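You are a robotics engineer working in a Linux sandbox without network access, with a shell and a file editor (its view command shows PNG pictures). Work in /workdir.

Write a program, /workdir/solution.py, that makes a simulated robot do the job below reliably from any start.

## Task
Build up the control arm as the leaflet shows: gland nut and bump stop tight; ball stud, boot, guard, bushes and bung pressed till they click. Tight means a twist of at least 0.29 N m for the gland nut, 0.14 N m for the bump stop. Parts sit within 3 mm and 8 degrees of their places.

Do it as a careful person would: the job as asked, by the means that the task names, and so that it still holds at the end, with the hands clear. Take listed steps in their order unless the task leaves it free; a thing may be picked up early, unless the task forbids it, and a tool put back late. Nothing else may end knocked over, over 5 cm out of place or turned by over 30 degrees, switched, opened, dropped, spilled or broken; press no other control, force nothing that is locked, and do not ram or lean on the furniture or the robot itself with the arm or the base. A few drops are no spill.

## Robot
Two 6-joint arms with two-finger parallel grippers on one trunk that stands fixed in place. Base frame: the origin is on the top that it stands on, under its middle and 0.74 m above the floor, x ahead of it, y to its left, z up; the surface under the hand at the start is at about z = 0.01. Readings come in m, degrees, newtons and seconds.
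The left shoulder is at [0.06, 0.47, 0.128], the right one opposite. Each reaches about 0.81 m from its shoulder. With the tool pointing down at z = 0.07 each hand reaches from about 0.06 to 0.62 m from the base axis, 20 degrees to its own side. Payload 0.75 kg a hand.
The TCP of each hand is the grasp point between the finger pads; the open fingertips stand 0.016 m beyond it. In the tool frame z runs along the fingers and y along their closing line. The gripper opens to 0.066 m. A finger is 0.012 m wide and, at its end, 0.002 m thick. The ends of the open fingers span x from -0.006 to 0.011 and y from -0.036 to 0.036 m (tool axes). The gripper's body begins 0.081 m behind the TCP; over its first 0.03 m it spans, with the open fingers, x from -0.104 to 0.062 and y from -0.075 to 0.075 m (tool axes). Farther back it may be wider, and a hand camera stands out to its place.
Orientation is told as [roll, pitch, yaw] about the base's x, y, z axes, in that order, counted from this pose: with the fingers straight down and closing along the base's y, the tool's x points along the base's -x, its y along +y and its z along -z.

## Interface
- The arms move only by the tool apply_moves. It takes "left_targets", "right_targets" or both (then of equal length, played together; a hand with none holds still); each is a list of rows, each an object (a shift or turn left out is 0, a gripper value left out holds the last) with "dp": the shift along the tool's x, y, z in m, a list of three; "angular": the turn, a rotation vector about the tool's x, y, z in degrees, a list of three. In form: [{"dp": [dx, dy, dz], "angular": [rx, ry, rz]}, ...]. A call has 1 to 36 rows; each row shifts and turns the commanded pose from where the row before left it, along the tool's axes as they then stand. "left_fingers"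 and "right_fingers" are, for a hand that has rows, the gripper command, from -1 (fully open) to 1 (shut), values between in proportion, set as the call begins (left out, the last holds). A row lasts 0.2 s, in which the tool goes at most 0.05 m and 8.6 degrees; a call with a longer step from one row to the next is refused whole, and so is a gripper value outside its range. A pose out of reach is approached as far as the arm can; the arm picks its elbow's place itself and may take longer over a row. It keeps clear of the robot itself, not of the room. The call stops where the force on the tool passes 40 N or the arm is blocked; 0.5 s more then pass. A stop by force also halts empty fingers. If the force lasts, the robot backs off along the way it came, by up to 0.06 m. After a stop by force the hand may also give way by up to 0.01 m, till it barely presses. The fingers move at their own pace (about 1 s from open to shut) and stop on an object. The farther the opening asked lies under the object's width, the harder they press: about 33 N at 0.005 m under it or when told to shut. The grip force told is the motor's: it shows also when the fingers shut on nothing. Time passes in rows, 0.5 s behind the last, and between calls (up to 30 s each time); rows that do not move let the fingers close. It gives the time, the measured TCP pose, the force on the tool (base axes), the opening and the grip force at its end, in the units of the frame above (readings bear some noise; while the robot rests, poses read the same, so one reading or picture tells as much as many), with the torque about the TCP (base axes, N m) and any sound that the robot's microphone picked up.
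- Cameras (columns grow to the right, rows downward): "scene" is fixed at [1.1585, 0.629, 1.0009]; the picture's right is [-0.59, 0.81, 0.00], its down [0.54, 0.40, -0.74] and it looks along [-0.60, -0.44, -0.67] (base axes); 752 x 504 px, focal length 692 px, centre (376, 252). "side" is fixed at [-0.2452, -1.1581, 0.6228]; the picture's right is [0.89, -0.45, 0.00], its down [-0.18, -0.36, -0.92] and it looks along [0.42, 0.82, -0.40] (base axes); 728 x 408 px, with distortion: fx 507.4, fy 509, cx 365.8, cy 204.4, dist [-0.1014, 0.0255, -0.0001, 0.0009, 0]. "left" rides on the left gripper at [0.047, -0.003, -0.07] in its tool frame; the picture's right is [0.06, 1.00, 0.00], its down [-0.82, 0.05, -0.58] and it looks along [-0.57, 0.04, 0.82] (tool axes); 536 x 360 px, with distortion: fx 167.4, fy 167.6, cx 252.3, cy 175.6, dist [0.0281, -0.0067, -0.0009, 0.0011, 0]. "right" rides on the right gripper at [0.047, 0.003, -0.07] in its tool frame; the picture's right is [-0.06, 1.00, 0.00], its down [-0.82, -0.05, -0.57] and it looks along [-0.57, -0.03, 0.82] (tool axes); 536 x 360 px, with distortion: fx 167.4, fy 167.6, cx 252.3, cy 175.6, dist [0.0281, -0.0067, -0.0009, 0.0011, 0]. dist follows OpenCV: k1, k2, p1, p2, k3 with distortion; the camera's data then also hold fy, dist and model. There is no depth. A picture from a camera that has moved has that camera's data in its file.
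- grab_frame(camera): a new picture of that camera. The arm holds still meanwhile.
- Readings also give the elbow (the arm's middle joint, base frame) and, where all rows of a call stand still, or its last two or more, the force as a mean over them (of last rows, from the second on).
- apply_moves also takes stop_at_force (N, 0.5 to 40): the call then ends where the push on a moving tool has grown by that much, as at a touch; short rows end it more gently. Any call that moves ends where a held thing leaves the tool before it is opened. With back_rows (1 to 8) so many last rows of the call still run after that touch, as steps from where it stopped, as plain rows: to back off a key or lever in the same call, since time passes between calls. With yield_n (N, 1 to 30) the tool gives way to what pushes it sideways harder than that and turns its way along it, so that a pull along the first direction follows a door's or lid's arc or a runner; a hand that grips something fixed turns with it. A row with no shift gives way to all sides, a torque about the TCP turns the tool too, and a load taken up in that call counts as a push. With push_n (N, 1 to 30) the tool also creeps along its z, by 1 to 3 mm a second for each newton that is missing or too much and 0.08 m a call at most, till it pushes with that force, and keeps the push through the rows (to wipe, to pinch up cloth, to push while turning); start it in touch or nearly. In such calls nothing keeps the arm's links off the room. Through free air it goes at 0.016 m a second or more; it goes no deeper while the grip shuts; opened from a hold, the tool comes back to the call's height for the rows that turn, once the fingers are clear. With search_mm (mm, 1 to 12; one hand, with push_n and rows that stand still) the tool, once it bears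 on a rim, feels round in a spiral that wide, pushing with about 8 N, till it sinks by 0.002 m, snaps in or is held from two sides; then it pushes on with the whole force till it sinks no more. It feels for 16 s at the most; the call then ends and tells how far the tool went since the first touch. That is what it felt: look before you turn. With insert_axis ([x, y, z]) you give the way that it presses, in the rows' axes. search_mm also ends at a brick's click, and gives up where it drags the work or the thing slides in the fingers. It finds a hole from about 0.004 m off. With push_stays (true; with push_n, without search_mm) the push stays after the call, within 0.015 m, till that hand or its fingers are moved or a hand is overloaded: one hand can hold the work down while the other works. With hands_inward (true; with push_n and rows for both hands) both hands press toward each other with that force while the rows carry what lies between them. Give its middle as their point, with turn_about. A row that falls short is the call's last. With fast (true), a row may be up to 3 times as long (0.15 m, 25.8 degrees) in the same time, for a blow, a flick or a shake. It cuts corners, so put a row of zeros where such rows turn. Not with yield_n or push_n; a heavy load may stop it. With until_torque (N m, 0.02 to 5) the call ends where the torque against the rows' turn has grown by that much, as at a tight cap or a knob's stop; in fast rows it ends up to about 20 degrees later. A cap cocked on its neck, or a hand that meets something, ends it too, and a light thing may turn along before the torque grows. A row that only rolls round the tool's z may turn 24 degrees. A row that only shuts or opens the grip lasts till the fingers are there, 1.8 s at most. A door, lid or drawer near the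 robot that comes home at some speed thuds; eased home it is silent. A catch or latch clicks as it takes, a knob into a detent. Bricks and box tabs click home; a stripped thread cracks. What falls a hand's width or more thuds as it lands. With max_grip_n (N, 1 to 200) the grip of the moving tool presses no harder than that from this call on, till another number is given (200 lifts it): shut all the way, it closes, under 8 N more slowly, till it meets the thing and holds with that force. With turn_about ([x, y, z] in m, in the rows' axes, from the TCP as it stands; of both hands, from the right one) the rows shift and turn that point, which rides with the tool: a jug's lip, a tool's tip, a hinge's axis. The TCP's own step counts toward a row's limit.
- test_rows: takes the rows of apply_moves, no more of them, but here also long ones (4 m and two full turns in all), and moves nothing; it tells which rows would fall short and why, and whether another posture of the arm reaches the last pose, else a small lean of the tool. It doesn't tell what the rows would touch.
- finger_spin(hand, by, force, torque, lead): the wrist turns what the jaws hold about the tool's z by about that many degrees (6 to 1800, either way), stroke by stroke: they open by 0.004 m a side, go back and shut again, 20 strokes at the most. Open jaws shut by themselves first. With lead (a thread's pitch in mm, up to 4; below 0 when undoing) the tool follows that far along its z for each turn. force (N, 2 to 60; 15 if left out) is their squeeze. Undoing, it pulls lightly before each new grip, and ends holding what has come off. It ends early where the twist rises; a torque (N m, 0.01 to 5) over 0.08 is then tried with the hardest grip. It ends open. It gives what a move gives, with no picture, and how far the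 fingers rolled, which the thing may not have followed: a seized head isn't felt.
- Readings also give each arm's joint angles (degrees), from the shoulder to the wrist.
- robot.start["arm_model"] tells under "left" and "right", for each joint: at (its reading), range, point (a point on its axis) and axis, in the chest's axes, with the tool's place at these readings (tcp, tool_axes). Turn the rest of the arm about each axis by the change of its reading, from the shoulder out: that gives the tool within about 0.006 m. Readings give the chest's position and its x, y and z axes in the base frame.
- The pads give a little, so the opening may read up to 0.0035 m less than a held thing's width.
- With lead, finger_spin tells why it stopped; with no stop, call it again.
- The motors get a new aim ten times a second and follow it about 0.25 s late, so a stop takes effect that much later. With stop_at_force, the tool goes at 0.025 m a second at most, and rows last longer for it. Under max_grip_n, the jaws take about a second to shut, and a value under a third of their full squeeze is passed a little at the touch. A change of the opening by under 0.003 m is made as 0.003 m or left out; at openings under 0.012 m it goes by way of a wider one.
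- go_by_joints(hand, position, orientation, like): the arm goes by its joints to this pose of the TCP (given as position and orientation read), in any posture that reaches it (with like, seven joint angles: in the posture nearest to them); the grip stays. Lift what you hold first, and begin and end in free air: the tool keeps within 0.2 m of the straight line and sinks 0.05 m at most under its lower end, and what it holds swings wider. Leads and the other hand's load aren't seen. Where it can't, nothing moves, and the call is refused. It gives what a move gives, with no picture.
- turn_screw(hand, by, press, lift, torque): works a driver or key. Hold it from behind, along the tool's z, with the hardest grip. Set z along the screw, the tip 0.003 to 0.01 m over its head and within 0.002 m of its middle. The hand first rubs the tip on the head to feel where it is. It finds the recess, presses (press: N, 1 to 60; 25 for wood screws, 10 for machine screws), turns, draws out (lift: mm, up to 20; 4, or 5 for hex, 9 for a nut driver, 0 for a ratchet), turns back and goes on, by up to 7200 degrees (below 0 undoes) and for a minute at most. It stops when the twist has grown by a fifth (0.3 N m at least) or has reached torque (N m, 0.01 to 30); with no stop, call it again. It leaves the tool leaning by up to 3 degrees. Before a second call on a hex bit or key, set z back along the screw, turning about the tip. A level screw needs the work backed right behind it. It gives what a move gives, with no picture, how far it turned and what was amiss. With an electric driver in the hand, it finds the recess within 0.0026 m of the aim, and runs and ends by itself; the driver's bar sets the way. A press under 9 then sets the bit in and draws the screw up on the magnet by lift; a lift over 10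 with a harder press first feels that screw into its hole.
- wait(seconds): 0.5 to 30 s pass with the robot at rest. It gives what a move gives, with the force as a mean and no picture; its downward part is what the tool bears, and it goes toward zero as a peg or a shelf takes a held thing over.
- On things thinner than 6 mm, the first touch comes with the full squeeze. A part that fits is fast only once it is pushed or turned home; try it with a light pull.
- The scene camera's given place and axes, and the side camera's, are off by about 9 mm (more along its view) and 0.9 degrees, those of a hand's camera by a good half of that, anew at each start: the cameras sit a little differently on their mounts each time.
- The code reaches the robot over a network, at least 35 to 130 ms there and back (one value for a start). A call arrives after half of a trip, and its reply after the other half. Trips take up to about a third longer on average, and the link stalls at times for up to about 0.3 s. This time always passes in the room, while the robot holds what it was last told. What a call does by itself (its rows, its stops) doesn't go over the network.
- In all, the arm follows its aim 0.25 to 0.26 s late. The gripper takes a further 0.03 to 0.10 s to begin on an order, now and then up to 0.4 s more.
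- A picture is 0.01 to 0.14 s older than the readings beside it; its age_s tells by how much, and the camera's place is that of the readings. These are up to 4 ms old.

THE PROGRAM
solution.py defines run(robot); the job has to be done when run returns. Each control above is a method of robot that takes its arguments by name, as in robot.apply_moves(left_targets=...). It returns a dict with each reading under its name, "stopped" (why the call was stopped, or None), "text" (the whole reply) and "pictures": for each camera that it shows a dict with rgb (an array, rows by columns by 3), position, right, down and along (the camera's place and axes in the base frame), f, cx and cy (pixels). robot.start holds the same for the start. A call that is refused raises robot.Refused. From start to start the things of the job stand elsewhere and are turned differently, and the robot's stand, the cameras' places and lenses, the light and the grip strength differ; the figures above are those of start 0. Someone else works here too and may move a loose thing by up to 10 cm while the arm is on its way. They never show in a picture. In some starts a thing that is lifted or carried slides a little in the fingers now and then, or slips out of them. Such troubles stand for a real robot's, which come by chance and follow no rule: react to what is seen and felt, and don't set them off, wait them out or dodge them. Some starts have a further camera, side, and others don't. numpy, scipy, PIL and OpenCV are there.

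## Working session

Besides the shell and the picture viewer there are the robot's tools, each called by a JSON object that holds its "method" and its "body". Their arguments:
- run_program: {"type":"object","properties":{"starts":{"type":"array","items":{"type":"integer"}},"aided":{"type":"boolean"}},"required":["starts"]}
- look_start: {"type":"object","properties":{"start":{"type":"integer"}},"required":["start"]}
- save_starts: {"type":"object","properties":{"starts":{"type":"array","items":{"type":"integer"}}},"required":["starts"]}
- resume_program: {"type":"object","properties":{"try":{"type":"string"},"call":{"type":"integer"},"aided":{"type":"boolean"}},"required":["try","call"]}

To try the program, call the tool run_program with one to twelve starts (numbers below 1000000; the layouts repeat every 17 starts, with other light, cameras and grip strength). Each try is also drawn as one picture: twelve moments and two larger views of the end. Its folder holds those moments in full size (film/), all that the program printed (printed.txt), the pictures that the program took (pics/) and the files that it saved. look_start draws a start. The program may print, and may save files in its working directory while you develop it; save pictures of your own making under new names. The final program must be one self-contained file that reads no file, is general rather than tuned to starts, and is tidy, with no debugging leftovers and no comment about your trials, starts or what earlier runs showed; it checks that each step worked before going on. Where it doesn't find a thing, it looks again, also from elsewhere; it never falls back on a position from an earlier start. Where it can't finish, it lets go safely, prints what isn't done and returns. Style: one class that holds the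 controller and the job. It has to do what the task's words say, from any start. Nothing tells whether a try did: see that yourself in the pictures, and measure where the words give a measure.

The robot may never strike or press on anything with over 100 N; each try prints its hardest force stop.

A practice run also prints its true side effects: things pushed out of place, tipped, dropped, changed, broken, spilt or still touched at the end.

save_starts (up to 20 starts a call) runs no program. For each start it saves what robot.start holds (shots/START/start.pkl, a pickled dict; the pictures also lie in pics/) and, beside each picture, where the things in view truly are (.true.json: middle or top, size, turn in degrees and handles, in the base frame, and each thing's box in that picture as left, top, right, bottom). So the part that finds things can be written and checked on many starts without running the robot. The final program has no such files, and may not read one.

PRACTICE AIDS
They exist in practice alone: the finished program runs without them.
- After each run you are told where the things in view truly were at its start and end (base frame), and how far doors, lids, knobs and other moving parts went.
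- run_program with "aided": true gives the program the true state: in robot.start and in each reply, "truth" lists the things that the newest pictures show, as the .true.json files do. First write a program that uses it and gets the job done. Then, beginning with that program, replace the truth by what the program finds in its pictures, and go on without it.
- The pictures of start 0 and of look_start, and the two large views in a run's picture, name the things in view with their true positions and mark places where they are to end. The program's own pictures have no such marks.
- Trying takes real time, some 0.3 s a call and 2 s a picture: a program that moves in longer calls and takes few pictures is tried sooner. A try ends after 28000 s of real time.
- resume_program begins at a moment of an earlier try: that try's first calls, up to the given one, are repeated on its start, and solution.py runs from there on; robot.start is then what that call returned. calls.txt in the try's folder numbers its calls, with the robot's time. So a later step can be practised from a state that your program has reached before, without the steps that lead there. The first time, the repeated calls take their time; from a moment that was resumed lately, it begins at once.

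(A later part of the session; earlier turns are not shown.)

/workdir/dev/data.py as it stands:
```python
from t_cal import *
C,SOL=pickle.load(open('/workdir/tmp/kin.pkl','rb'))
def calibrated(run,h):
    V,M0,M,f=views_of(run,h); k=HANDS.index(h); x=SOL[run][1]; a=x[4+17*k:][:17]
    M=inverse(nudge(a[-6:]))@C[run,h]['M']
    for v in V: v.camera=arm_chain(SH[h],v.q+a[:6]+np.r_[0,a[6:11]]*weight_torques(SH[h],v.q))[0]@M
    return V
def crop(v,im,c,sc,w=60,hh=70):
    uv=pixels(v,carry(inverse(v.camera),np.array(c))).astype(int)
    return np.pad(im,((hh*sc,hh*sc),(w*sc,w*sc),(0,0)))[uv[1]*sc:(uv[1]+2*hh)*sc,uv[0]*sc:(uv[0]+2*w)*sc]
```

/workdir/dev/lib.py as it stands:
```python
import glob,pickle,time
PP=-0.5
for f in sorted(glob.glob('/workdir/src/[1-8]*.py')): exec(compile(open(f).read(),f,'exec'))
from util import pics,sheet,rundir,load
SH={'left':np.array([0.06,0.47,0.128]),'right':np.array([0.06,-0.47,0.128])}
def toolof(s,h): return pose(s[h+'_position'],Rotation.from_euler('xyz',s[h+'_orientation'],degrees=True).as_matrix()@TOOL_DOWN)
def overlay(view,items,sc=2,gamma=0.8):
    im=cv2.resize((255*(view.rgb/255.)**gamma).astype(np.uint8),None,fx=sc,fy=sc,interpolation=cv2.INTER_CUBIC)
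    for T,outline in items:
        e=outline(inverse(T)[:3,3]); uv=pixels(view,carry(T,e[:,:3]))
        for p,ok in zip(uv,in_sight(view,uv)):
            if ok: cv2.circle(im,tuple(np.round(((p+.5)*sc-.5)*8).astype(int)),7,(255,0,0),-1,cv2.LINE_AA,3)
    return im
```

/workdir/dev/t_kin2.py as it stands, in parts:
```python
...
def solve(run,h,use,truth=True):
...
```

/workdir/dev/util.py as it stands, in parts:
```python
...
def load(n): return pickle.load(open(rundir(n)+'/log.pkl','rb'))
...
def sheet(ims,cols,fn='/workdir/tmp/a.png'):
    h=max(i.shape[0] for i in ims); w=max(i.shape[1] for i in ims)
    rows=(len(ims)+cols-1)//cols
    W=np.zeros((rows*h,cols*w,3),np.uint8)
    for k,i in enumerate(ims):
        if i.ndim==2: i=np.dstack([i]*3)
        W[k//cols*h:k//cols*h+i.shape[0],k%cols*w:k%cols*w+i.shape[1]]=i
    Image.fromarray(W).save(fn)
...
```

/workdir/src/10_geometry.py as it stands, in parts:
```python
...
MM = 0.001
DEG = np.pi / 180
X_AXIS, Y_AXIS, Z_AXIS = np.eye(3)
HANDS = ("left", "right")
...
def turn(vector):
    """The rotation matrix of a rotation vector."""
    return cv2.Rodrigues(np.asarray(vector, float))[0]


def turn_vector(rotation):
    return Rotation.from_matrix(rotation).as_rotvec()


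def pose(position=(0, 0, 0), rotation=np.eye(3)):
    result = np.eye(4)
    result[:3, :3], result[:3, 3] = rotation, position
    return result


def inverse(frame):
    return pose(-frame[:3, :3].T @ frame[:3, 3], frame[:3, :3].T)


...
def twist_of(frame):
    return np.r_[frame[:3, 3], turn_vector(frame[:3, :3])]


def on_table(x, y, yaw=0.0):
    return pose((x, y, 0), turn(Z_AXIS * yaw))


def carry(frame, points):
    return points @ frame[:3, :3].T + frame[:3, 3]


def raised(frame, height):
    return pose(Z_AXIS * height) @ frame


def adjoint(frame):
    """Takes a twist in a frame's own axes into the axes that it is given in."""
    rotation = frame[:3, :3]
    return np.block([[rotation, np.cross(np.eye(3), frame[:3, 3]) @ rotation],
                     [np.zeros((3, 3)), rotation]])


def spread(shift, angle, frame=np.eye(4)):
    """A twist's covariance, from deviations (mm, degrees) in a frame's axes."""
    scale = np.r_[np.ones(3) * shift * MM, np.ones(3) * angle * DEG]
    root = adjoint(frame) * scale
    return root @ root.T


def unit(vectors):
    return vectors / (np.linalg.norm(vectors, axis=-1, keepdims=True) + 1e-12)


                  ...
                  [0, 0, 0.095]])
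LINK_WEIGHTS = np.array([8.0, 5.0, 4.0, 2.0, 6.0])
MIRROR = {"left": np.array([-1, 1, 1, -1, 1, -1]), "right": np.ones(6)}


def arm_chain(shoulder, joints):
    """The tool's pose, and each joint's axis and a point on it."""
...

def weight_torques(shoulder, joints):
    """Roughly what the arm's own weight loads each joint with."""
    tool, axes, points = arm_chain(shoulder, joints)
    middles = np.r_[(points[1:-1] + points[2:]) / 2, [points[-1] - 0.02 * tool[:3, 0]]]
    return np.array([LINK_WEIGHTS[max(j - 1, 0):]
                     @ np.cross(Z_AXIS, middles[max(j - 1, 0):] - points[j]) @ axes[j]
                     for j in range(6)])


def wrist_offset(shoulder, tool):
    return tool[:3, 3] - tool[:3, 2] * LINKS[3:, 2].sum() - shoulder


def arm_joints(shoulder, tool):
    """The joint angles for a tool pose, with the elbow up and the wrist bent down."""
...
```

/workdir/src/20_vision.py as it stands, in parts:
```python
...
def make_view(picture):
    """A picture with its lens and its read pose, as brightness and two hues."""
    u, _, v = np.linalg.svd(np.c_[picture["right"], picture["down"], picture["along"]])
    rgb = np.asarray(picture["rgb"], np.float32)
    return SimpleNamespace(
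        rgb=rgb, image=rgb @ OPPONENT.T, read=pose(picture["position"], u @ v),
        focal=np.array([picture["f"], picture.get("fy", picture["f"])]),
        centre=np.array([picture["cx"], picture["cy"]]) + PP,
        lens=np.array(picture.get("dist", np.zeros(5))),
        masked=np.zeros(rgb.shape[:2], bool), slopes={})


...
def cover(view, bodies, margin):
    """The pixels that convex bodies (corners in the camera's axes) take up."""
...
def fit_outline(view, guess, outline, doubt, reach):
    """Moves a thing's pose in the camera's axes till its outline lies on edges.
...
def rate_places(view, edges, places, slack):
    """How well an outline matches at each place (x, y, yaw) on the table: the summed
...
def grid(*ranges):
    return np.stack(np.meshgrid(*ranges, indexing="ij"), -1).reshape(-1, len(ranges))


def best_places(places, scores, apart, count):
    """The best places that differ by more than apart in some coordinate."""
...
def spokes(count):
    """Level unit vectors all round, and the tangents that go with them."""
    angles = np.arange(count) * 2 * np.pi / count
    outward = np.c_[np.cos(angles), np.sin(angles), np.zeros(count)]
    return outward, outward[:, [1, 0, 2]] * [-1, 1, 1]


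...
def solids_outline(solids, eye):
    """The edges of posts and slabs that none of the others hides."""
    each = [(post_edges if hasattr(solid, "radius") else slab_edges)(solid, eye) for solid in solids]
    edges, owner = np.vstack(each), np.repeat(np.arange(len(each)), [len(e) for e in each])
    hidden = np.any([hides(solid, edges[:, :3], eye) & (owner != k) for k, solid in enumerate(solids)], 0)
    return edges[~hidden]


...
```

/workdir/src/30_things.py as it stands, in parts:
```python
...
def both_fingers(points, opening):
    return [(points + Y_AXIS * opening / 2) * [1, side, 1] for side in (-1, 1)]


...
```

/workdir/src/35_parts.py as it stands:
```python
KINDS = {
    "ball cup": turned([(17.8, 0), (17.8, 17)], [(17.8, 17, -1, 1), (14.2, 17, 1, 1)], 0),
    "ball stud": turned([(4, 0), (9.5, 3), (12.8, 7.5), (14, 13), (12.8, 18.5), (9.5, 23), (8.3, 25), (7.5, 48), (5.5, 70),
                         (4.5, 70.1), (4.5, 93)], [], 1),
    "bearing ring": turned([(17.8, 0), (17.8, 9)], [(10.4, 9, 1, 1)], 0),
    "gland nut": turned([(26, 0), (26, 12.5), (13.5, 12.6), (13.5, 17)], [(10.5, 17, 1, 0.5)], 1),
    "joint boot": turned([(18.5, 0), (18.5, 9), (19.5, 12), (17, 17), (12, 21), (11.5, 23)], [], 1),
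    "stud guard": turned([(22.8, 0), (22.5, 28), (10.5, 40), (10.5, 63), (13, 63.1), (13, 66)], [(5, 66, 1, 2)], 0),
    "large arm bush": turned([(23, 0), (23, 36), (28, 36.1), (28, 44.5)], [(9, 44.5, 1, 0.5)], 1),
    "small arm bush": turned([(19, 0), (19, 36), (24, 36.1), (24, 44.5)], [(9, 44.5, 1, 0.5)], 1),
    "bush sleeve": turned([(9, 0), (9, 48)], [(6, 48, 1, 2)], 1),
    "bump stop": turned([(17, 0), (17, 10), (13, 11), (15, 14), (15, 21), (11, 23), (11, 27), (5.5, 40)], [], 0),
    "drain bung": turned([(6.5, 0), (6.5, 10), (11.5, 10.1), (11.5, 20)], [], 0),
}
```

```bash
cd /workdir && python3 - <<'EOF'
import re
s=open('src/10_geometry.py').read()
a=s.index('def weight_torques'); b=s.index('def wrist_offset')
open('dev/old_weight.py','w').write('LINK_WEIGHTS = np.array([8.0, 5.0, 4.0, 2.0, 6.0])\nMIRROR = {"left": np.array([-1, 1, 1, -1, 1, -1]), "right": np.ones(6)}\n'+s[a:b])
s=s[:a]+s[b:]
s=s.replace('LINK_WEIGHTS = np.array([8.0, 5.0, 4.0, 2.0, 6.0])\nMIRROR = {"left": np.array([-1, 1, 1, -1, 1, -1]), "right": np.ones(6)}\n',
'''# How far the six joints, the shoulder's place and its lean may be off their readings.
ARM_DOUBT = np.r_[np.array([1.5, 0.5, 0.5, 3.5, 2.5, 3]) * DEG, np.array([10, 4, 2]) * MM, [0.3 * DEG] * 2]
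''')
s+='''

def true_pose(shoulder, errors, read):
    """Where the tool is when the arm, with these errors, reads this pose."""
    tool = arm_chain(np.zeros(3), arm_joints(shoulder, read) + errors[:6])[0]
    return pose(shoulder + errors[6:9], turn([*errors[9:], 0])) @ tool


def read_pose(shoulder, errors, tool):
    """What the arm reads when the tool truly is at this pose."""
    read = tool
    for _ in range(4):
        read = read @ inverse(true_pose(shoulder, errors, read)) @ tool
    return read


def robust_fit(residuals, start):
    """Least squares in which residuals far beyond 3 count little."""
    values = np.array(start, float)
    for _ in range(3):
        base = residuals(values)
        slopes = np.stack([(residuals(values + step) - base) / 1e-6
                           for step in 1e-6 * np.eye(len(values))], 1)
        weights = np.ones(len(base))
        for _ in range(6):
            step = -np.linalg.solve((slopes.T * weights) @ slopes, slopes.T @ (weights * base))
            weights = 1 / (1 + ((base + slopes @ step) / 3) ** 2)
        values += step
    return values


'''
open('src/10_geometry.py','w').write(s)
s=open('src/20_vision.py').read()
s=s.replace('picture["cy"]]) + PP','picture["cy"]]) - 0.5')
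open('src/20_vision.py','w').write(s)
s=open('dev/lib.py').read()
s=s.replace("PP=-0.5\n","").replace("from util","exec(open('/workdir/dev/old_weight.py').read())\nfrom util")
open('dev/lib.py','w').write(s)
EOF
cd dev; cat > t_prof.py <<'EOF'
from data import *
import sys
ims=[]
for run in [(4,0)]:
  for h in HANDS:
    for v in calibrated(run,h):
        if v.tag not in KINDS or v.camera[2,3]>0.11: continue
        t=min([x for x in v.truth if x['name']==v.tag],key=lambda x:-unit(carry(inverse(v.camera),np.array(x['centre'])))[2])
        o=partial(turned_outline,KINDS[v.tag]); c=np.array(t['centre'])+([.009,-.006,0] if h=='left' else 0)
        if v.tag=='ball cup': c+=[.005,0,0]
        G=inverse(v.camera)@on_table(*c[:2])
        f=fit_outline(v,G,o,spread([9,9,9],[.5,.5,.01]),20 if 'ring' in v.tag else 8)
        c=carry(v.camera@f.pose,c*Z_AXIS)
        ims.append(crop(v,overlay(v,[(f.pose,o)],5),c,5,40,68 if 'stud' in v.tag else 42)[::-1])
ims.sort(key=len)
sheet(ims[:10],5); sheet(ims[10:],2,'../tmp/b.png')
EOF
python3 t_prof.py
```

```text
Traceback (most recent call last):
  File "/workdir/dev/t_prof.py", line 16, in <module>
    sheet(ims[:10],5); sheet(ims[10:],2,'../tmp/b.png')
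                       ~~~~~^^^^^^^^^^^^^^^^^^^^^^^^^^^
  File "/workdir/dev/util.py", line 7, in sheet
    h=max(i.shape[0] for i in ims); w=max(i.shape[1] for i in ims)
ValueError: max() iterable argument is empty
```

View /workdir/tmp/a.png

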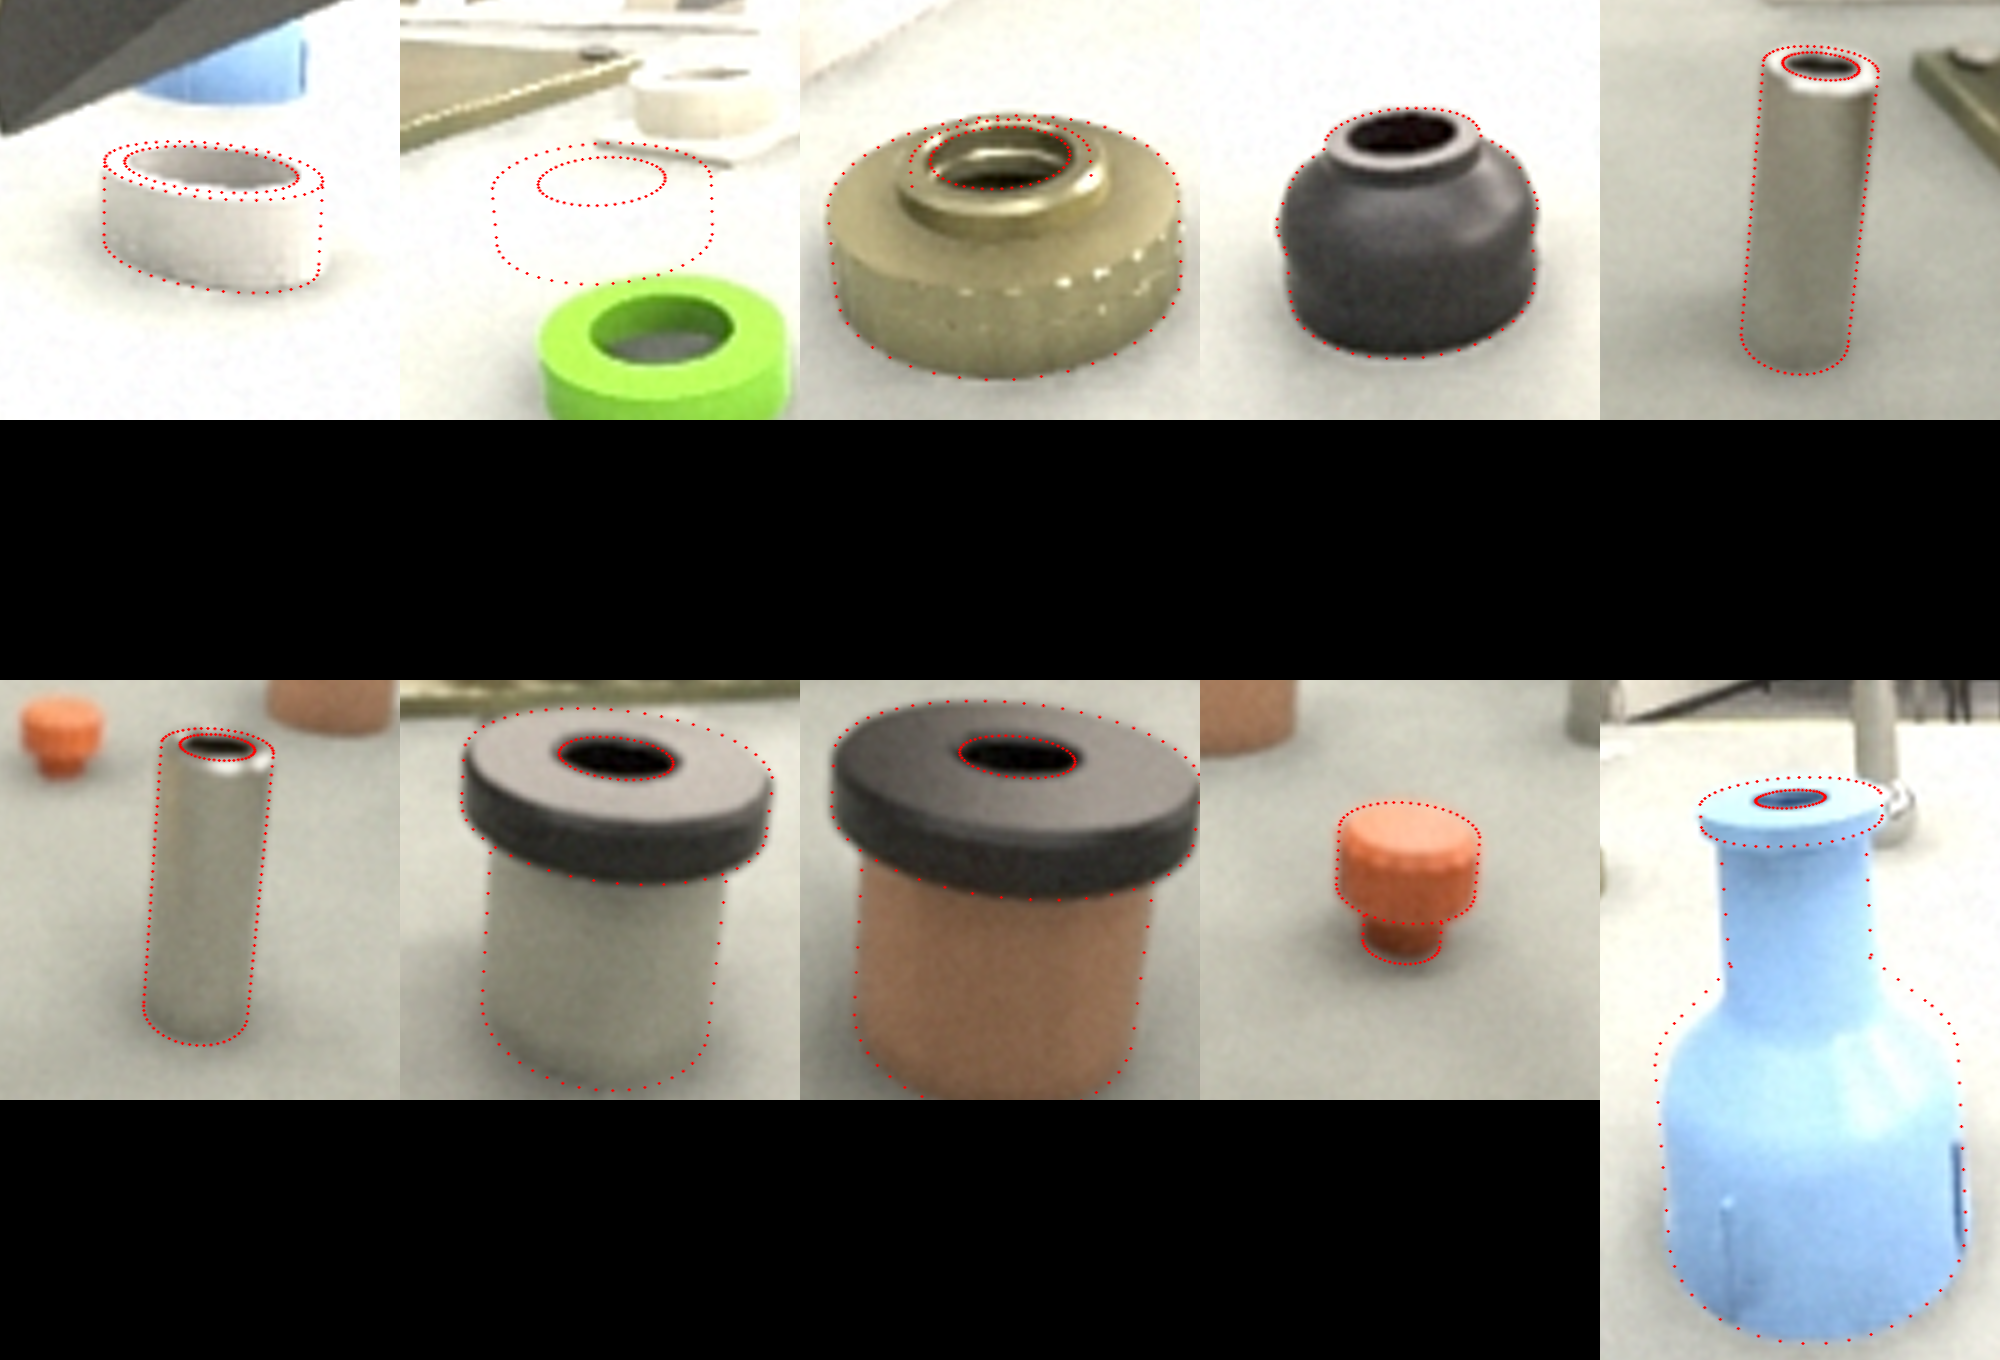

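View /workdir/tmp/b.png

```text
The path /workdir/tmp/b.png does not exist. Please provide a valid path.
```

```bash
cd /workdir && python3 - <<'EOF'
s=open('src/35_parts.py').read()
s=s.replace("[(22.8, 0), (22.5, 28), (10.5, 40), (10.5, 63)","[(22.5, 0), (22.2, 25), (18.5, 31.5), (10, 36.5), (10, 63)")
s=s.replace("(13.5, 12.6), (13.5, 17)], [(10.5, 17","(15.5, 12.6), (15.5, 17)], [(11.5, 17")
open('src/35_parts.py','w').write(s)
EOF
cat > src/50_core.py <<'EOF'


# ---------------------------------------------------------------- the job

def tool_pose(position, yaw=0.0, pitch=0.0):
    """A tool pose; with a pitch below 0 the fingers point ahead (degrees)."""
    return pose(position, turn(Z_AXIS * yaw * DEG) @ turn(Y_AXIS * pitch * DEG) @ TOOL_DOWN)


def between(start, end, share):
    swing = turn_vector(start[:3, :3].T @ end[:3, :3])
    return pose(start[:3, 3] + share * (end - start)[:3, 3], start[:3, :3] @ turn(share * swing))


def row_of(step):
    return {"dp": step[:3, 3].tolist(), "angular": (turn_vector(step[:3, :3]) / DEG).tolist()}


def whitener(covariance):
    return np.linalg.inv(np.linalg.cholesky(covariance))


WIDEST = 0.066
STILL = {"dp": [0, 0, 0]}


class Job:
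    def __init__(self, robot):
        self.robot, self.readings, self.sounds = robot, robot.start, []
        self.arms = [SimpleNamespace(
            hand=hand, side=side, errors=np.zeros(len(ARM_DOUBT)), sightings=[], held=None,
            shoulder=np.add(robot.start["chest position"], robot.start["arm_model"][hand]["point"][1]))
            for hand, side in zip(HANDS, (1, -1))]
        for arm in self.arms:
            arm.stated_mount = inverse(self.read(arm)) @ make_view(robot.start["pictures"][arm.hand]).read
            arm.mount = arm.stated_mount
        self.fixture = None

    # ------------------------------------------------------------ moving

    def act(self, control, **arguments):
        self.readings = getattr(self.robot, control)(**arguments)
        return self.readings

    def read(self, arm):
        angles = Rotation.from_euler("xyz", self.readings[arm.hand + "_orientation"], degrees=True)
        return pose(self.readings[arm.hand + "_position"], angles.as_matrix() @ TOOL_DOWN)

    def tool(self, arm):
        return true_pose(arm.shoulder, arm.errors, self.read(arm))

    def opening(self, arm):
        return self.readings[arm.hand + "_gripper_width"]

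    def play(self, arm, rows, opening=None, **options):
        """Runs rows; tells whether they ran to their end."""
        if opening is not None:
            options[arm.hand + "_fingers"] = float(np.clip(1 - 2 * opening / WIDEST, -1, 1))
        for first in range(0, len(rows), 36):
            reply = self.act("apply_moves", **{arm.hand + "_targets": rows[first:first + 36]}, **options)
            if reply["stopped"] or "out of reach" in reply["text"]:
                return False
        return True

    def move(self, arm, *stations, step=0.04, **options):
        """Takes the tool through true poses, in straight lines."""
        way = [self.read(arm)]
        for station in stations:
            start, end = way[-1], read_pose(arm.shoulder, arm.errors, station)
            twist = twist_of(inverse(start) @ end)
            count = 1 + int(max(np.linalg.norm(twist[:3]) / step, np.linalg.norm(twist[3:]) / (8.3 * DEG)))
            way += [between(start, end, (k + 1) / count) for k in range(count)]
        return self.play(arm, [row_of(inverse(a) @ b) for a, b in zip(way, way[1:])], **options)

    def sink(self, arm, goal, heights, **options):
        """Comes down on a pose in ever shorter steps, each of which takes up what the
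        joints' friction has left over from the one before."""
        for height in heights:
            if self.tool(arm)[2, 3] > goal[2, 3] + (height + 0.7) * MM:
                if not self.move(arm, raised(goal, height * MM), step=0.006, **options):
                    return False
        return True

    # ------------------------------------------------------------ seeing

    def look(self, arm):
        view = make_view(self.robot.grab_frame(camera=arm.hand)["pictures"][arm.hand])
        view.arm, view.opening = arm, self.opening(arm)
        view.tool_read = view.read @ inverse(arm.stated_mount)
        return self.locate(view)

    def locate(self, view):
        """Works out where a hand's picture was truly taken, and masks the fingers in it."""
        arm = view.arm
        view.camera = true_pose(arm.shoulder, arm.errors, view.tool_read) @ arm.mount
        view.masked = cover(view, [carry(inverse(arm.mount), body) for shape in (FINGER, KNUCKLE)
                                   for body in both_fingers(shape, view.opening)], 4)
        view.masked[:3] = view.masked[-3:] = view.masked[:, :3] = view.masked[:, -3:] = True
        view.slopes = {}
        return view

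    def fit_mount(self, arm, views):
        """Finds how the camera sits on the hand, from where the open fingers show."""
        steady = SimpleNamespace(**vars(views[0]))
        steady.image = np.percentile([view.rgb for view in views], 70, axis=0).astype(np.float32) @ OPPONENT.T
        steady.masked = np.zeros_like(steady.masked)
        fingers = fit_outline(steady, inverse(arm.stated_mount), partial(finger_outline, WIDEST),
                              spread([4, 4, 7], 0.35, arm.stated_mount), 25)
        if fingers.support > 0.7:
            arm.mount = inverse(fingers.pose)
        return fingers.support > 0.7

    def search_fixture(self, view):
        places = grid(np.arange(0.2, 0.5, 0.012), np.arange(-0.25, 0.25, 0.012), np.arange(-24, 25, 4) * DEG)
        edges = solids_outline(FIXTURE, view.camera[:3, 3] - places.mean(0))
        matches, shares = rate_places(view, edges[edges[:, 6] > 0.6][::3], places, 4)
        fits = [self.fit_fixture(view, on_table(*place), 15, 4, 14)
                for place in best_places(places, matches / (shares + 0.15), [0.03, 0.03, 6 * DEG], 6)]
        return max(fits, key=lambda fit: fit.count * fit.support)

    def fit_fixture(self, view, guess, shift, angle, reach):
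        guess = inverse(view.camera) @ guess
        doubt = spread(shift, angle, inverse(guess)) + spread([shift, shift, 0], [0, 0, angle / 2])
        return fit_outline(view, guess, partial(solids_outline, FIXTURE), doubt, reach)

    def gauge(self, view, fit):
        """Keeps a picture's sighting of the fixture, and fits the arms' errors to all so far."""
        fit = self.fit_fixture(view, view.camera @ fit.pose, 20, 5, 4)
        if fit.support < 0.6 or fit.count < 130:
            return False
        to_tool = adjoint(view.arm.mount @ fit.pose)
        doubt = to_tool @ np.linalg.inv(fit.knowledge / 4 + np.eye(6)) @ to_tool.T + spread(0.5, 0.15)
        view.arm.sightings.append((view.tool_read, view.arm.mount @ fit.pose, whitener(doubt)))

        def residuals(values):
            rows = []
            for arm, errors in zip(self.arms, values[3:].reshape(2, -1)):
                rows += [weights @ twist_of(inverse(true_pose(arm.shoulder, errors, read))
                                            @ on_table(*values[:3]) @ inverse(seen))
                         for read, seen, weights in arm.sightings]
                # The errors all but cancel in the place of a tool held straight ahead.
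                ahead = tool_pose(arm.shoulder + 0.45 * X_AXIS)
                rows += [errors / ARM_DOUBT, (true_pose(arm.shoulder, errors, ahead) - ahead)[:3, 3] / (1.5 * MM)]
            return np.concatenate(rows)

        seen = view.camera @ fit.pose
        values = robust_fit(residuals, np.r_[seen[:2, 3], np.arctan2(seen[1, 0], seen[0, 0]),
                                             self.arms[0].errors, self.arms[1].errors])
        self.fixture = on_table(*values[:3])
        self.arms[0].errors, self.arms[1].errors = values[3:].reshape(2, -1)
        return True

    def park(self, arm):
        self.move(arm, tool_pose((0.34, arm.side * 0.5, 0.24), -30 * arm.side))

    def survey(self, arm):
        views = []
        for x, y, z, yaw in [(0.34, y, 0.24, -90) for y in (0.58, 0.41, 0.24, 0.07)] + [(0.3, 0.05, 0.2, 0)]:
            self.move(arm, tool_pose((x, arm.side * y, z), arm.side * yaw), opening=WIDEST)
            views.append(self.look(arm))
        self.fit_mount(arm, views)
        self.gauge(views[-1], self.search_fixture(self.locate(views[-1])))
        for x, y, z, yaw, pitch in ((0.22, 0, 0.14, 20, -15), (0.22, 0.1, 0.15, -20, -25),
                                    (0.4, 0.12, 0.15, -45, 0), (0.36, 0.22, 0.16, -100, -25)):
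            self.move(arm, tool_pose((x, arm.side * y, z), arm.side * yaw, pitch))
            views.append(self.look(arm))
            self.gauge(views[-1], self.fit_fixture(views[-1], self.fixture, 5, 1.5, 12))
        return views
EOF
cat > dev/harness.py <<'EOF'


# ================================================================ dev harness
import pickle, time, base64, traceback
np.set_printoptions(precision=2, suppress=True, linewidth=200)
class Proxy:
    def __init__(s, robot):
        s._r = robot; s.start = robot.start; s.Refused = robot.Refused; s.log = []; s.last = robot.start
        s.truth = robot.start.get('truth'); s.out = open('out.txt', 'w'); s.n = 0
    def __getattr__(s, name):
        def call(**k):
            r = getattr(s._r, name)(**k); s.n += 1
            if r.get('truth'): s.truth = r['truth']
            if name == 'grab_frame':
                s.log.append(dict(name='pic', n=s.n, cam=k['camera'], tag='', pic=r['pictures'][k['camera']], truth=r.get('truth'),
                                  state={a: b for a, b in s.last.items() if a not in ('pictures', 'text', 'truth')}))
            else:
                if 'clock' in r: s.last = r
                s.log.append(dict(name=name, n=s.n, args=k, reply={a: b for a, b in r.items() if a != 'pictures'}))
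            return r
        return call
P = None
def pr(*a):
    if P is None: print(*a)
    else: print(f'[{P.n} {P.last["clock"]:.0f}s]', *a, file=P.out, flush=True)
USUAL = ('clock', 'left_', 'right_', 'chest', 'left joints', 'right joints', 'text', 'pictures', 'truth', 'stopped')
def extra(r): return {k: v for k, v in r.items() if not k.startswith(USUAL) or (k == 'stopped' and v)}
def tw(T): return np.r_[T[:3, 3] * 1e3, turn_vector(T[:3, :3]) / DEG].round(1)
def lean(T): return np.r_[T[:3, 3] * 1e3, T[:2, 2] / DEG].round(1)
def truth(name): return [(np.array(t['centre']) * 1e3, t['tilt']) for t in P.truth or [] if t['name'] == name]
def state_of(job): return {k: v for k, v in vars(job).items() if k not in ('robot', 'readings')}
def checkpoint(job, tag):
    pickle.dump(state_of(job), open(f'state_{P.n}.pkl', 'wb')); pr('CHECKPOINT', P.n, tag)
STATE = None
def run(robot):
    global P
    P = Proxy(robot)
    if STATE:
        job = Job.__new__(Job); vars(job).update(pickle.loads(base64.b64decode(STATE))); job.robot, job.readings = P, robot.start
    else:
        job = Job(P)
    t = time.process_time()
    try: exp(job)
    except Exception: pr(traceback.format_exc()); print('EXCEPTION')
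    finally:
        pr('cpu', round(time.process_time() - t)); pickle.dump(P.log, open('log.pkl', 'wb'))
EOF
cat > dev/build.py <<'EOF'
import sys,glob,base64
src=''.join(open(f).read() for f in sorted(glob.glob('/workdir/src/[1-8]*.py')))
if len(sys.argv)==1: src+=open('/workdir/src/90_run.py').read()
else:
    src+=open('/workdir/dev/harness.py').read()+''.join(open('/workdir/dev/'+f).read() for f in sys.argv[1].split('+'))
    if len(sys.argv)>2: src+='\nSTATE = %r\n'%base64.b64encode(open(glob.glob(f'/workdir/runs/{sys.argv[2]}*/state_{sys.argv[3]}.pkl')[0],'rb').read())
compile(src,'solution.py','exec'); open('/workdir/solution.py','w').write(src)
EOF
cat > dev/x0.py <<'EOF'
TIP = np.array([2.5, 0, 16]) * MM
GRIP = {'ball cup': 10, 'ball stud': 72, 'bearing ring': 3.5, 'gland nut': 3, 'joint boot': 3, 'stud guard': 10, 'large arm bush': 37, 'small arm bush': 37, 'bush sleeve': 30, 'bump stop': 3, 'drain bung': 11.5}
def st(j, arm, tag):
    r = j.readings; pr(tag, 'tip', lean(inverse(j.fixture) @ j.tool(arm) @ pose(TIP)), 'w', round(j.opening(arm) * 1e3, 1), r[arm.hand + '_grasp_force'], 'F', r[arm.hand + '_ft_force'], r[arm.hand + '_ft_torque'], extra(r))
def up(j, arm, z=0.2):
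    T = j.tool(arm)
    if T[2, 3] < z: j.move(arm, raised(T, z - T[2, 3]))
def pick(j, arm, name, which=0, yaw=None):
    kind = KINDS[name]; o = partial(turned_outline, kind)
    c = truth(name)[which][0] * MM
    if yaw is None: yaw = np.arctan2(*(c - arm.shoulder)[1::-1]) / DEG
    grasp = tool_pose((0, 0, GRIP[name] * MM), yaw) @ pose(-TIP)
    part = on_table(*c[:2])
    j.move(arm, raised(part @ grasp, 0.15 - grasp[2, 3]), opening=WIDEST)
    for hgt in (0.05, 0.012):
        j.move(arm, raised(part @ grasp, kind.height - GRIP[name] * MM + hgt), step=0.015)
        v = j.look(arm); c = truth(name)[which][0] * MM
        G = inverse(v.camera) @ on_table(*c[:2])
        f = fit_outline(v, G, o, spread([4, 4, 1], [.3, .3, .01]), 8)
        part = v.camera @ f.pose; pr(name, 'seen-true', lean(inverse(on_table(*c[:2])) @ part), round(f.support, 2), round(f.count)); part = on_table(*part[:2, 3])
    j.sink(arm, part @ grasp, (12, 5, 1, 0, 0)); pr('grasp err', tw(inverse(part @ grasp) @ j.tool(arm)))
    j.play(arm, [STILL], 0); st(j, arm, 'shut')
    arm.held = inverse(j.tool(arm)) @ part; arm.kind = kind; arm.name = name
    j.move(arm, raised(j.tool(arm), 0.05), step=0.02)
    inhand(j, arm); up(j, arm, 0.15)
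def inhand(j, arm, v=None):
    v = v or j.look(arm)
    f = fit_outline(v, inverse(arm.mount) @ arm.held, partial(turned_outline, arm.kind), spread(1.5, [3, 3, .01], pose((0, 0, GRIP[arm.name] * MM))), 8)
    new = arm.mount @ f.pose
    pr('inhand', lean(arm.held), '->', lean(new), round(f.support, 2), round(f.count), 'world', carry(v.camera @ f.pose, Z_AXIS * arm.kind.height / 2) * 1e3, truth(arm.name))
    arm.held = new
def part_body(kind):
    return [(spokes(16)[0][:, None] * kind.profile[k:k + 2, :1] + kind.profile[k:k + 2, 1:] * Z_AXIS).reshape(-1, 3) for k in range(len(kind.profile) - 1)]
def goal_for(j, arm, F, seat, z, yaw):
    want = tool_pose((0, 0, 0), yaw) @ arm.held
    return F @ pose(np.r_[seat, z] * MM, turn(Z_AXIS * np.arctan2(want[1, 0], want[0, 0]))) @ inverse(arm.held)
def rel(j, arm, F, seat): return lean(inverse(F @ pose(np.r_[seat, 0] * MM)) @ j.tool(arm) @ arm.held)
def hover(j, arm, seat, z, yaw):
    g = goal_for(j, arm, j.fixture, seat, z, yaw)
    up(j, arm, g[2, 3] + 0.04)
    j.move(arm, raised(g, 0.045), step=0.03); j.sink(arm, g, (25, 14))
    v = j.look(arm); inhand(j, arm, v)
    v.masked |= cover(v, [carry(inverse(arm.mount) @ arm.held, b) for b in part_body(arm.kind)], 4)
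    f = j.fit_fixture(v, j.fixture, 1.5, 0.4, 5); F = v.camera @ f.pose
    pr('local', lean(inverse(j.fixture @ pose(np.r_[seat, z] * MM)) @ F @ pose(np.r_[seat, z] * MM)), round(f.support, 2), round(f.count))
    j.sink(arm, goal_for(j, arm, F, seat, z, yaw), (7, 2.5)); pr('over', rel(j, arm, F, seat))
    return F
EOF
cat > dev/x1.py <<'EOF'
def exp(j):
    L, R = j.arms
    j.park(L)
    for arm in (R, L):
        j.survey(arm); pr(arm.hand, len(arm.sightings), arm.errors[:6] / DEG, arm.errors[6:9] * 1e3, tw(j.fixture))
        if arm is R: j.park(arm)
    checkpoint(j, 'calibrated')
    pick(j, L, 'ball cup'); checkpoint(j, 'cup held')
    F = hover(j, L, HOUSING, 63.5, 0)
    for z in (62, 58, 55):
        j.move(L, goal_for(j, L, F, HOUSING, z, 0), step=0.003); pr(z, rel(j, L, F, HOUSING)); st(j, L, 'in')
    j.look(L); pr(truth('ball cup'))
    j.play(L, [STILL], 0.046); st(j, L, 'open'); j.move(L, raised(j.tool(L), 0.04), opening=WIDEST); j.look(L); pr(truth('ball cup')); up(j, L, 0.17)
    checkpoint(j, 'cup in')
    pick(j, L, 'ball stud'); checkpoint(j, 'stud held')
    F = hover(j, L, HOUSING, 63.5, 0)
    for z in (55, 48, 44):
        j.move(L, goal_for(j, L, F, HOUSING, z, 0), step=0.003); pr(z, rel(j, L, F, HOUSING)); st(j, L, 'in')
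    checkpoint(j, 'stud over')
    for n in (5, 12, 20, 28):
        j.play(L, [STILL] * 12, push_n=n); pr(n, rel(j, L, F, HOUSING)); st(j, L, 'push'); j.look(L); pr(truth('ball stud'), truth('ball cup'))
    pr(j.readings['text'])
    j.play(L, [STILL], 0.03); st(j, L, 'open'); j.move(L, raised(j.tool(L), 0.04), opening=WIDEST); checkpoint(j, 'stud in'); j.look(L); pr(truth('ball stud'), truth('ball cup'))
EOF
cd dev && python3 build.py x0.py+x1.py && python3 -c "
import json,numpy as np
for s in range(17):
    T=json.load(open(f'../shots/{s}/pics/000_scene.true.json'))['things']
    print(s,' '.join(t['name'].split()[-1][:4]+':%.2f'%np.hypot(t['centre'][0]-.06,t['centre'][1]-(.47 if any(k in t['name'] for k in('ball','ring','nut','boot','guard')) else -.47)) for t in T))
"
```

```text
0 cup:0.26 ring:0.33 slee:0.33 slee:0.22 stud:0.60 nut:0.58 boot:0.49 guar:0.43 bush:0.26 bush:0.37 stop:0.16 bung:0.27 leaf:0.69
1 cup:0.43 ring:0.27 slee:0.44 slee:0.50 stud:0.25 nut:0.55 boot:0.57 guar:0.38 bush:0.24 bush:0.26 stop:0.35 bung:0.56 leaf:0.78
2 cup:0.32 ring:0.36 slee:0.56 slee:0.30 stud:0.28 nut:0.53 boot:0.15 guar:0.17 bush:0.62 bush:0.23 stop:0.40 bung:0.24 leaf:0.78
3 cup:0.33 ring:0.62 slee:0.25 slee:0.31 stud:0.36 nut:0.53 boot:0.41 guar:0.30 bush:0.38 bush:0.40 stop:0.30 bung:0.52 leaf:0.73
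4 cup:0.59 ring:0.32 slee:0.34 slee:0.42 stud:0.53 nut:0.40 boot:0.31 guar:0.54 bush:0.24 bush:0.61 stop:0.40 bung:0.32 leaf:0.80
5 cup:0.40 ring:0.48 slee:0.49 slee:0.37 stud:0.23 nut:0.21 boot:0.42 guar:0.27 bush:0.23 bush:0.39 stop:0.21 bung:0.35 leaf:0.75
6 cup:0.24 ring:0.24 slee:0.15 slee:0.37 stud:0.62 nut:0.34 boot:0.44 guar:0.52 bush:0.41 bush:0.50 stop:0.30 bung:0.15 leaf:0.71
7 cup:0.37 ring:0.47 slee:0.33 slee:0.53 stud:0.55 nut:0.43 boot:0.64 guar:0.19 bush:0.34 bush:0.45 stop:0.35 bung:0.30 leaf:0.79
8 cup:0.33 ring:0.40 slee:0.23 slee:0.42 stud:0.33 nut:0.25 boot:0.58 guar:0.45 bush:0.56 bush:0.27 stop:0.24 bung:0.21 leaf:0.70
9 cup:0.58 ring:0.55 slee:0.35 slee:0.66 stud:0.27 nut:0.42 boot:0.37 guar:0.29 bush:0.38 bush:0.43 stop:0.46 bung:0.16 leaf:0.86
10 cup:0.50 ring:0.23 slee:0.23 slee:0.35 stud:0.22 nut:0.57 boot:0.43 guar:0.42 bush:0.17 bush:0.37 stop:0.37 bung:0.49 leaf:0.67
11 cup:0.38 ring:0.44 slee:0.41 slee:0.38 stud:0.55 nut:0.38 boot:0.45 guar:0.23 bush:0.14 bush:0.51 stop:0.26 bung:0.26 leaf:0.68 bin:0.58
12 cup:0.59 ring:0.50 slee:0.34 slee:0.22 stud:0.54 nut:0.36 boot:0.63 guar:0.54 bush:0.55 bush:0.43 stop:0.22 bung:0.16 leaf:0.66
13 cup:0.32 ring:0.39 slee:0.58 slee:0.24 stud:0.17 nut:0.50 boot:0.55 guar:0.39 bush:0.53 bush:0.58 stop:0.29 bung:0.43
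14 cup:0.51 ring:0.36 slee:0.17 slee:0.45 stud:0.27 nut:0.26 boot:0.36 guar:0.30 bush:0.54 bush:0.40 stop:0.54 bung:0.28 leaf:0.76
15 cup:0.31 ring:0.21 slee:0.34 slee:0.26 stud:0.42 nut:0.54 boot:0.15 guar:0.36 bush:0.20 bush:0.55 stop:0.46 bung:0.25 leaf:0.74
16 cup:0.58 ring:0.39 slee:0.29 slee:0.31 stud:0.46 nut:0.38 boot:0.32 guar:0.20 bush:0.34 bush:0.57 stop:0.28 bung:0.15 leaf:0.77
```

{"method": "run_program", "body": {"starts": [5], "aided": true}}

```text
start 5: the program ran to its end; ended at 113 s after 99 calls; force stops 0; side effects: none; picture: runs/007_start5/film.png
truly, at the start (base frame, m): ball cup middle [0.094, 0.07, 0.009], turned 2.0 degrees; bearing ring middle [0.536, 0.432, 0.005], turned -60.0 degrees; bush sleeve middle [0.464, -0.189, 0.024], turned -145.0 degrees; bush sleeve middle [0.403, -0.332, 0.024], turned 101.0 degrees; ball stud middle [0.238, 0.317, 0.047], turned -36.0 degrees; gland nut middle [0.255, 0.395, 0.009], turned -20.0 degrees; joint boot middle [0.461, 0.349, 0.012], turned 39.0 degrees; stud guard middle [0.294, 0.602, 0.033], turned -129.0 degrees; small arm bush middle [0.16, -0.258, 0.022], turned -37.0 degrees; large arm bush middle [0.365, -0.224, 0.022], turned 125.0 degrees; bump stop middle [0.242, -0.365, 0.02], turned 66.0 degrees; drain bung middle [0.143, -0.134, 0.01], turned 149.0 degrees; leaflet middle [0.606, 0.04, 0.133], turned -88.0 degrees
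truly, at the end (base frame, m): ball cup middle [0.285, 0.2, 0.046], turned 90.0 degrees; bearing ring middle [0.536, 0.432, 0.005], turned -60.0 degrees; bush sleeve middle [0.464, -0.189, 0.024], turned -145.0 degrees; bush sleeve middle [0.403, -0.332, 0.024], turned 101.0 degrees; ball stud middle [0.285, 0.2, 0.089], turned 7.0 degrees; gland nut middle [0.255, 0.395, 0.009], turned -20.0 degrees; joint boot middle [0.461, 0.349, 0.012], turned 39.0 degrees; stud guard middle [0.294, 0.602, 0.033], turned -129.0 degrees; small arm bush middle [0.16, -0.258, 0.022], turned -37.0 degrees; large arm bush middle [0.365, -0.224, 0.022], turned 125.0 degrees; bump stop middle [0.242, -0.365, 0.02], turned 66.0 degrees; drain bung middle [0.143, -0.134, 0.01], turned 149.0 degrees; leaflet middle [0.606, 0.04, 0.133], turned -88.0 degrees; parts bin middle [0.665, -0.48, 0.063], turned -88.0 degrees
```

```bash
cd /workdir && cat runs/007*/out.txt
```

```text
[19 24s] right 5 [ 1.09 -0.    0.25 -2.82  0.15  1.66] [1.47 0.94 0.61] [319.2  45.7   0.    0.    0.    0.6]
[38 48s] left 5 [ 1.05 -0.26  0.71 -2.44  0.58 -0.62] [4.87 1.11 0.99] [324.5  45.5   0.    0.    0.   -0. ]
[38 48s] CHECKPOINT 38 calibrated
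[41 52s] ball cup seen-true [ 3.8 -1.4  1.3 -0.   0.1] 0.94 98
[43 53s] ball cup seen-true [ 3.7 -1.4  0.9 -0.   0.1] 0.95 101
[47 57s] grasp err [-0.1  0.4 -0.1  0.  -0.2 -0.4]
[48 58s] shut tip [-227.    23.5    9.1    0.2   -0. ] w 34.7 26.9 F [-0.5, 0.5, 4.4] [0.03, 0.1, 0.02] {}
[50 60s] inhand [ 2.   0.  25.1 -0.1  0.2] -> [ 2.6  0.1 24.2  1.9  0.7] 0.79 66 world [99.43 74.72 45.08] [(array([95., 76., 44.]), 2)]
[51 61s] CHECKPOINT 51 cup held
[55 66s] inhand [ 2.6  0.1 24.2  1.9  0.7] -> [ 2.8  0.  23.4  0.7  0.5] 0.91 76 world [286.49 200.5   86.81] [(array([286., 200.,  86.]), 2)]
[55 66s] local [-1.3 -0.6 -0.2  0.   0. ] 0.74 142
[57 68s] over [ 0.2 -0.3 66.  -0.3 -0. ]
[58 70s] 62 [-0.1 -0.7 64.7 -0.1  0.2]
[58 70s] in tip [-38.6 154.5  71.8  -0.7   0.3] w 34.7 26.8 F [-0.2, 0.6, 1.4] [0.11, 0.01, -0.06] {}
[59 71s] 58 [ 0.2 -0.6 58.8 -0.2  0.4]
[59 71s] in tip [-38.4 154.6  65.9  -0.6   0.1] w 34.7 27.7 F [0.6, -0.7, 3.0] [0.1, 0.04, -0.02] {}
[60 72s] 55 [ 0.2 -0.4 57.2 -0.1  0.2]
[60 72s] in tip [-38.3 154.8  64.4  -0.7   0.3] w 34.7 26.7 F [-0.8, 0.7, 11.3] [-0.07, 0.11, -0.04] {}
[61 72s] [(array([285., 200.,  65.]), 1)]
[62 73s] open tip [-38.1 157.4  64.6  -0.9   0.6] w 44.5 0.0 F [-3.6, 7.1, 14.8] [-0.27, 0.07, -0.06] {}
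[64 74s] [(array([285., 200.,  47.]), 0)]
[65 75s] CHECKPOINT 65 cup in
[68 77s] ball stud seen-true [ 5.5 -1.2 -0.   0.   0. ] 0.37 24
[70 79s] ball stud seen-true [ 5.2 -1.5 -0.   0.  -0. ] 0.33 21
[74 83s] grasp err [ 0.   0.1  0.2  0.1  0.  -0.1]
[75 84s] shut tip [-82.1 269.7  70.5  -0.1  -0.1] w 10.5 26.8 F [-0.4, 0.9, 1.4] [-0.06, -0.06, -0.01] {}
[77 86s] inhand [ 2.2  0.7 86.5  0.  -0.1] -> [ 3.5  1.1 88.3  1.  -0.5] 0.62 30 world [238.92 320.24  86.83] [(array([235., 321.,  89.]), 1)]
[78 87s] CHECKPOINT 78 stud held
[83 93s] inhand [ 3.5  1.1 88.3  1.  -0.5] -> [ 2.3 -0.1 88.1  1.8  0.2] 0.61 29 world [285.95 200.31 123.03] [(array([282., 199., 125.]), 2)]
[83 93s] local [-1.1 -0.2 -0.6  0.1 -0.1] 0.73 271
[85 95s] over [-0.1 -0.1 67.  -0.1  0.1]
[86 96s] 55 [ 0.4 -0.1 54.5  0.1 -0.2]
[86 96s] in tip [-36.1 155.1 126.   -1.9   0.5] w 10.5 26.4 F [0.8, 0.0, 0.3] [0.06, 0.07, 0.01] {}
[87 97s] 48 [ 0.3  0.4 48.9 -0.  -0.1]
[87 97s] in tip [-36.4 155.9 120.4  -1.8   0.3] w 10.5 27.0 F [0.8, -1.2, 0.7] [0.09, 0.03, 0.01] {}
[88 98s] 44 [ 1.7  0.2 44.1 -0.2 -0.1]
[88 98s] in tip [-35.2 155.6 115.6  -1.6   0.3] w 10.9 26.6 F [0.6, -0.8, 0.6] [0.06, 0.03, 0.02] {}
[88 98s] CHECKPOINT 88 stud over
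[89 101s] 5 [ 1.2  0.3 42.4 -0.2 -0.1]
[89 101s] push tip [-35.7 155.7 113.9  -1.6   0.3] w 10.5 27.1 F [0.0, 1.0, 3.9] [-0.08, -0.04, -0.01] {}
[90 101s] [(array([284., 200.,  90.]), 0)] [(array([284., 200.,  46.]), 0)]
[91 104s] 12 [ 2.9 -1.6 41.6 -0.5  0.3]
[91 104s] push tip [-34.4 154.3 113.1  -1.3  -0.1] w 10.5 27.6 F [-0.3, 0.6, 11.4] [-0.01, 0.04, -0.03] {}
[92 104s] [(array([285., 199.,  89.]), 1)] [(array([285., 200.,  46.]), 0)]
[93 108s] 20 [ 4.  -2.7 38.7 -0.9  0.7]
[93 108s] push tip [-33.8 153.8 110.2  -0.9  -0.5] w 10.5 27.7 F [-0.4, 1.2, 17.6] [0.18, 0.2, -0.02] {'heard': 'snap'}
[94 108s] [(array([285., 199.,  88.]), 1)] [(array([285., 199.,  46.]), 1)]
[95 111s] 28 [ 5.8 -3.2 36.9 -1.4  1.3]
[95 111s] push tip [-32.6 153.9 108.4  -0.4  -1. ] w 10.9 26.8 F [-1.5, 4.4, 28.1] [0.41, 0.36, -0.08] {}
[96 111s] [(array([286., 199.,  88.]), 1)] [(array([285., 199.,  46.]), 1)]
[96 111s] clock: 110.7
left_position: [0.2945, 0.195, 0.1241]
left_orientation: [0.0, -2.0, -2.6]
left_ft_force: [-1.5, 4.4, 28.1]
left_mean force: [-1.59, 3.88, 27.48]
left_ft_torque: [0.41, 0.36, -0.08]
left_gripper_width: 0.0109
left_grasp_force: 26.8
left_joint angles: [50.3, 2.8, 0.0, 106.9, -1.5, 69.0, 48.2]
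left_elbow: [0.1069, 0.413, 0.425]
right_position: [0.3382, -0.4964, 0.2409]
right_orientation: [2.9, -2.8, 30.9]
right_ft_force: [-1.4, -0.2, 1.1]
right_mean force: [0.06, 0.09, 0.11]
right_ft_torque: [-0.02, 0.0, 0.0]
right_gripper_width: 0.066
right_grasp_force: 0.1
right_joint angles: [-8.3, -15.4, 0.0, 104.0, 4.0, 91.0, -39.2]
right_elbow: [0.0381, -0.467, 0.433]
left joints allow a turn about the tool's z of: [220.0, -120.0]
chest position: [-0.0001, 0.0001, 0.1281]
chest axes: [[1.0, 0.0, 0.0003], [0.0, 1.0, 0.0002], [-0.0003, -0.0002, 1.0]]
[97 112s] open tip [-34.3 149.  108.9  -0.2  -1.8] w 29.2 0.0 F [0.0, -3.1, 19.9] [0.23, 0.19, 0.04] {}
[98 113s] CHECKPOINT 98 stud in
[99 113s] [(array([285., 200.,  89.]), 0)] [(array([285., 200.,  46.]), 0)]
[99 113s] cpu 8
```

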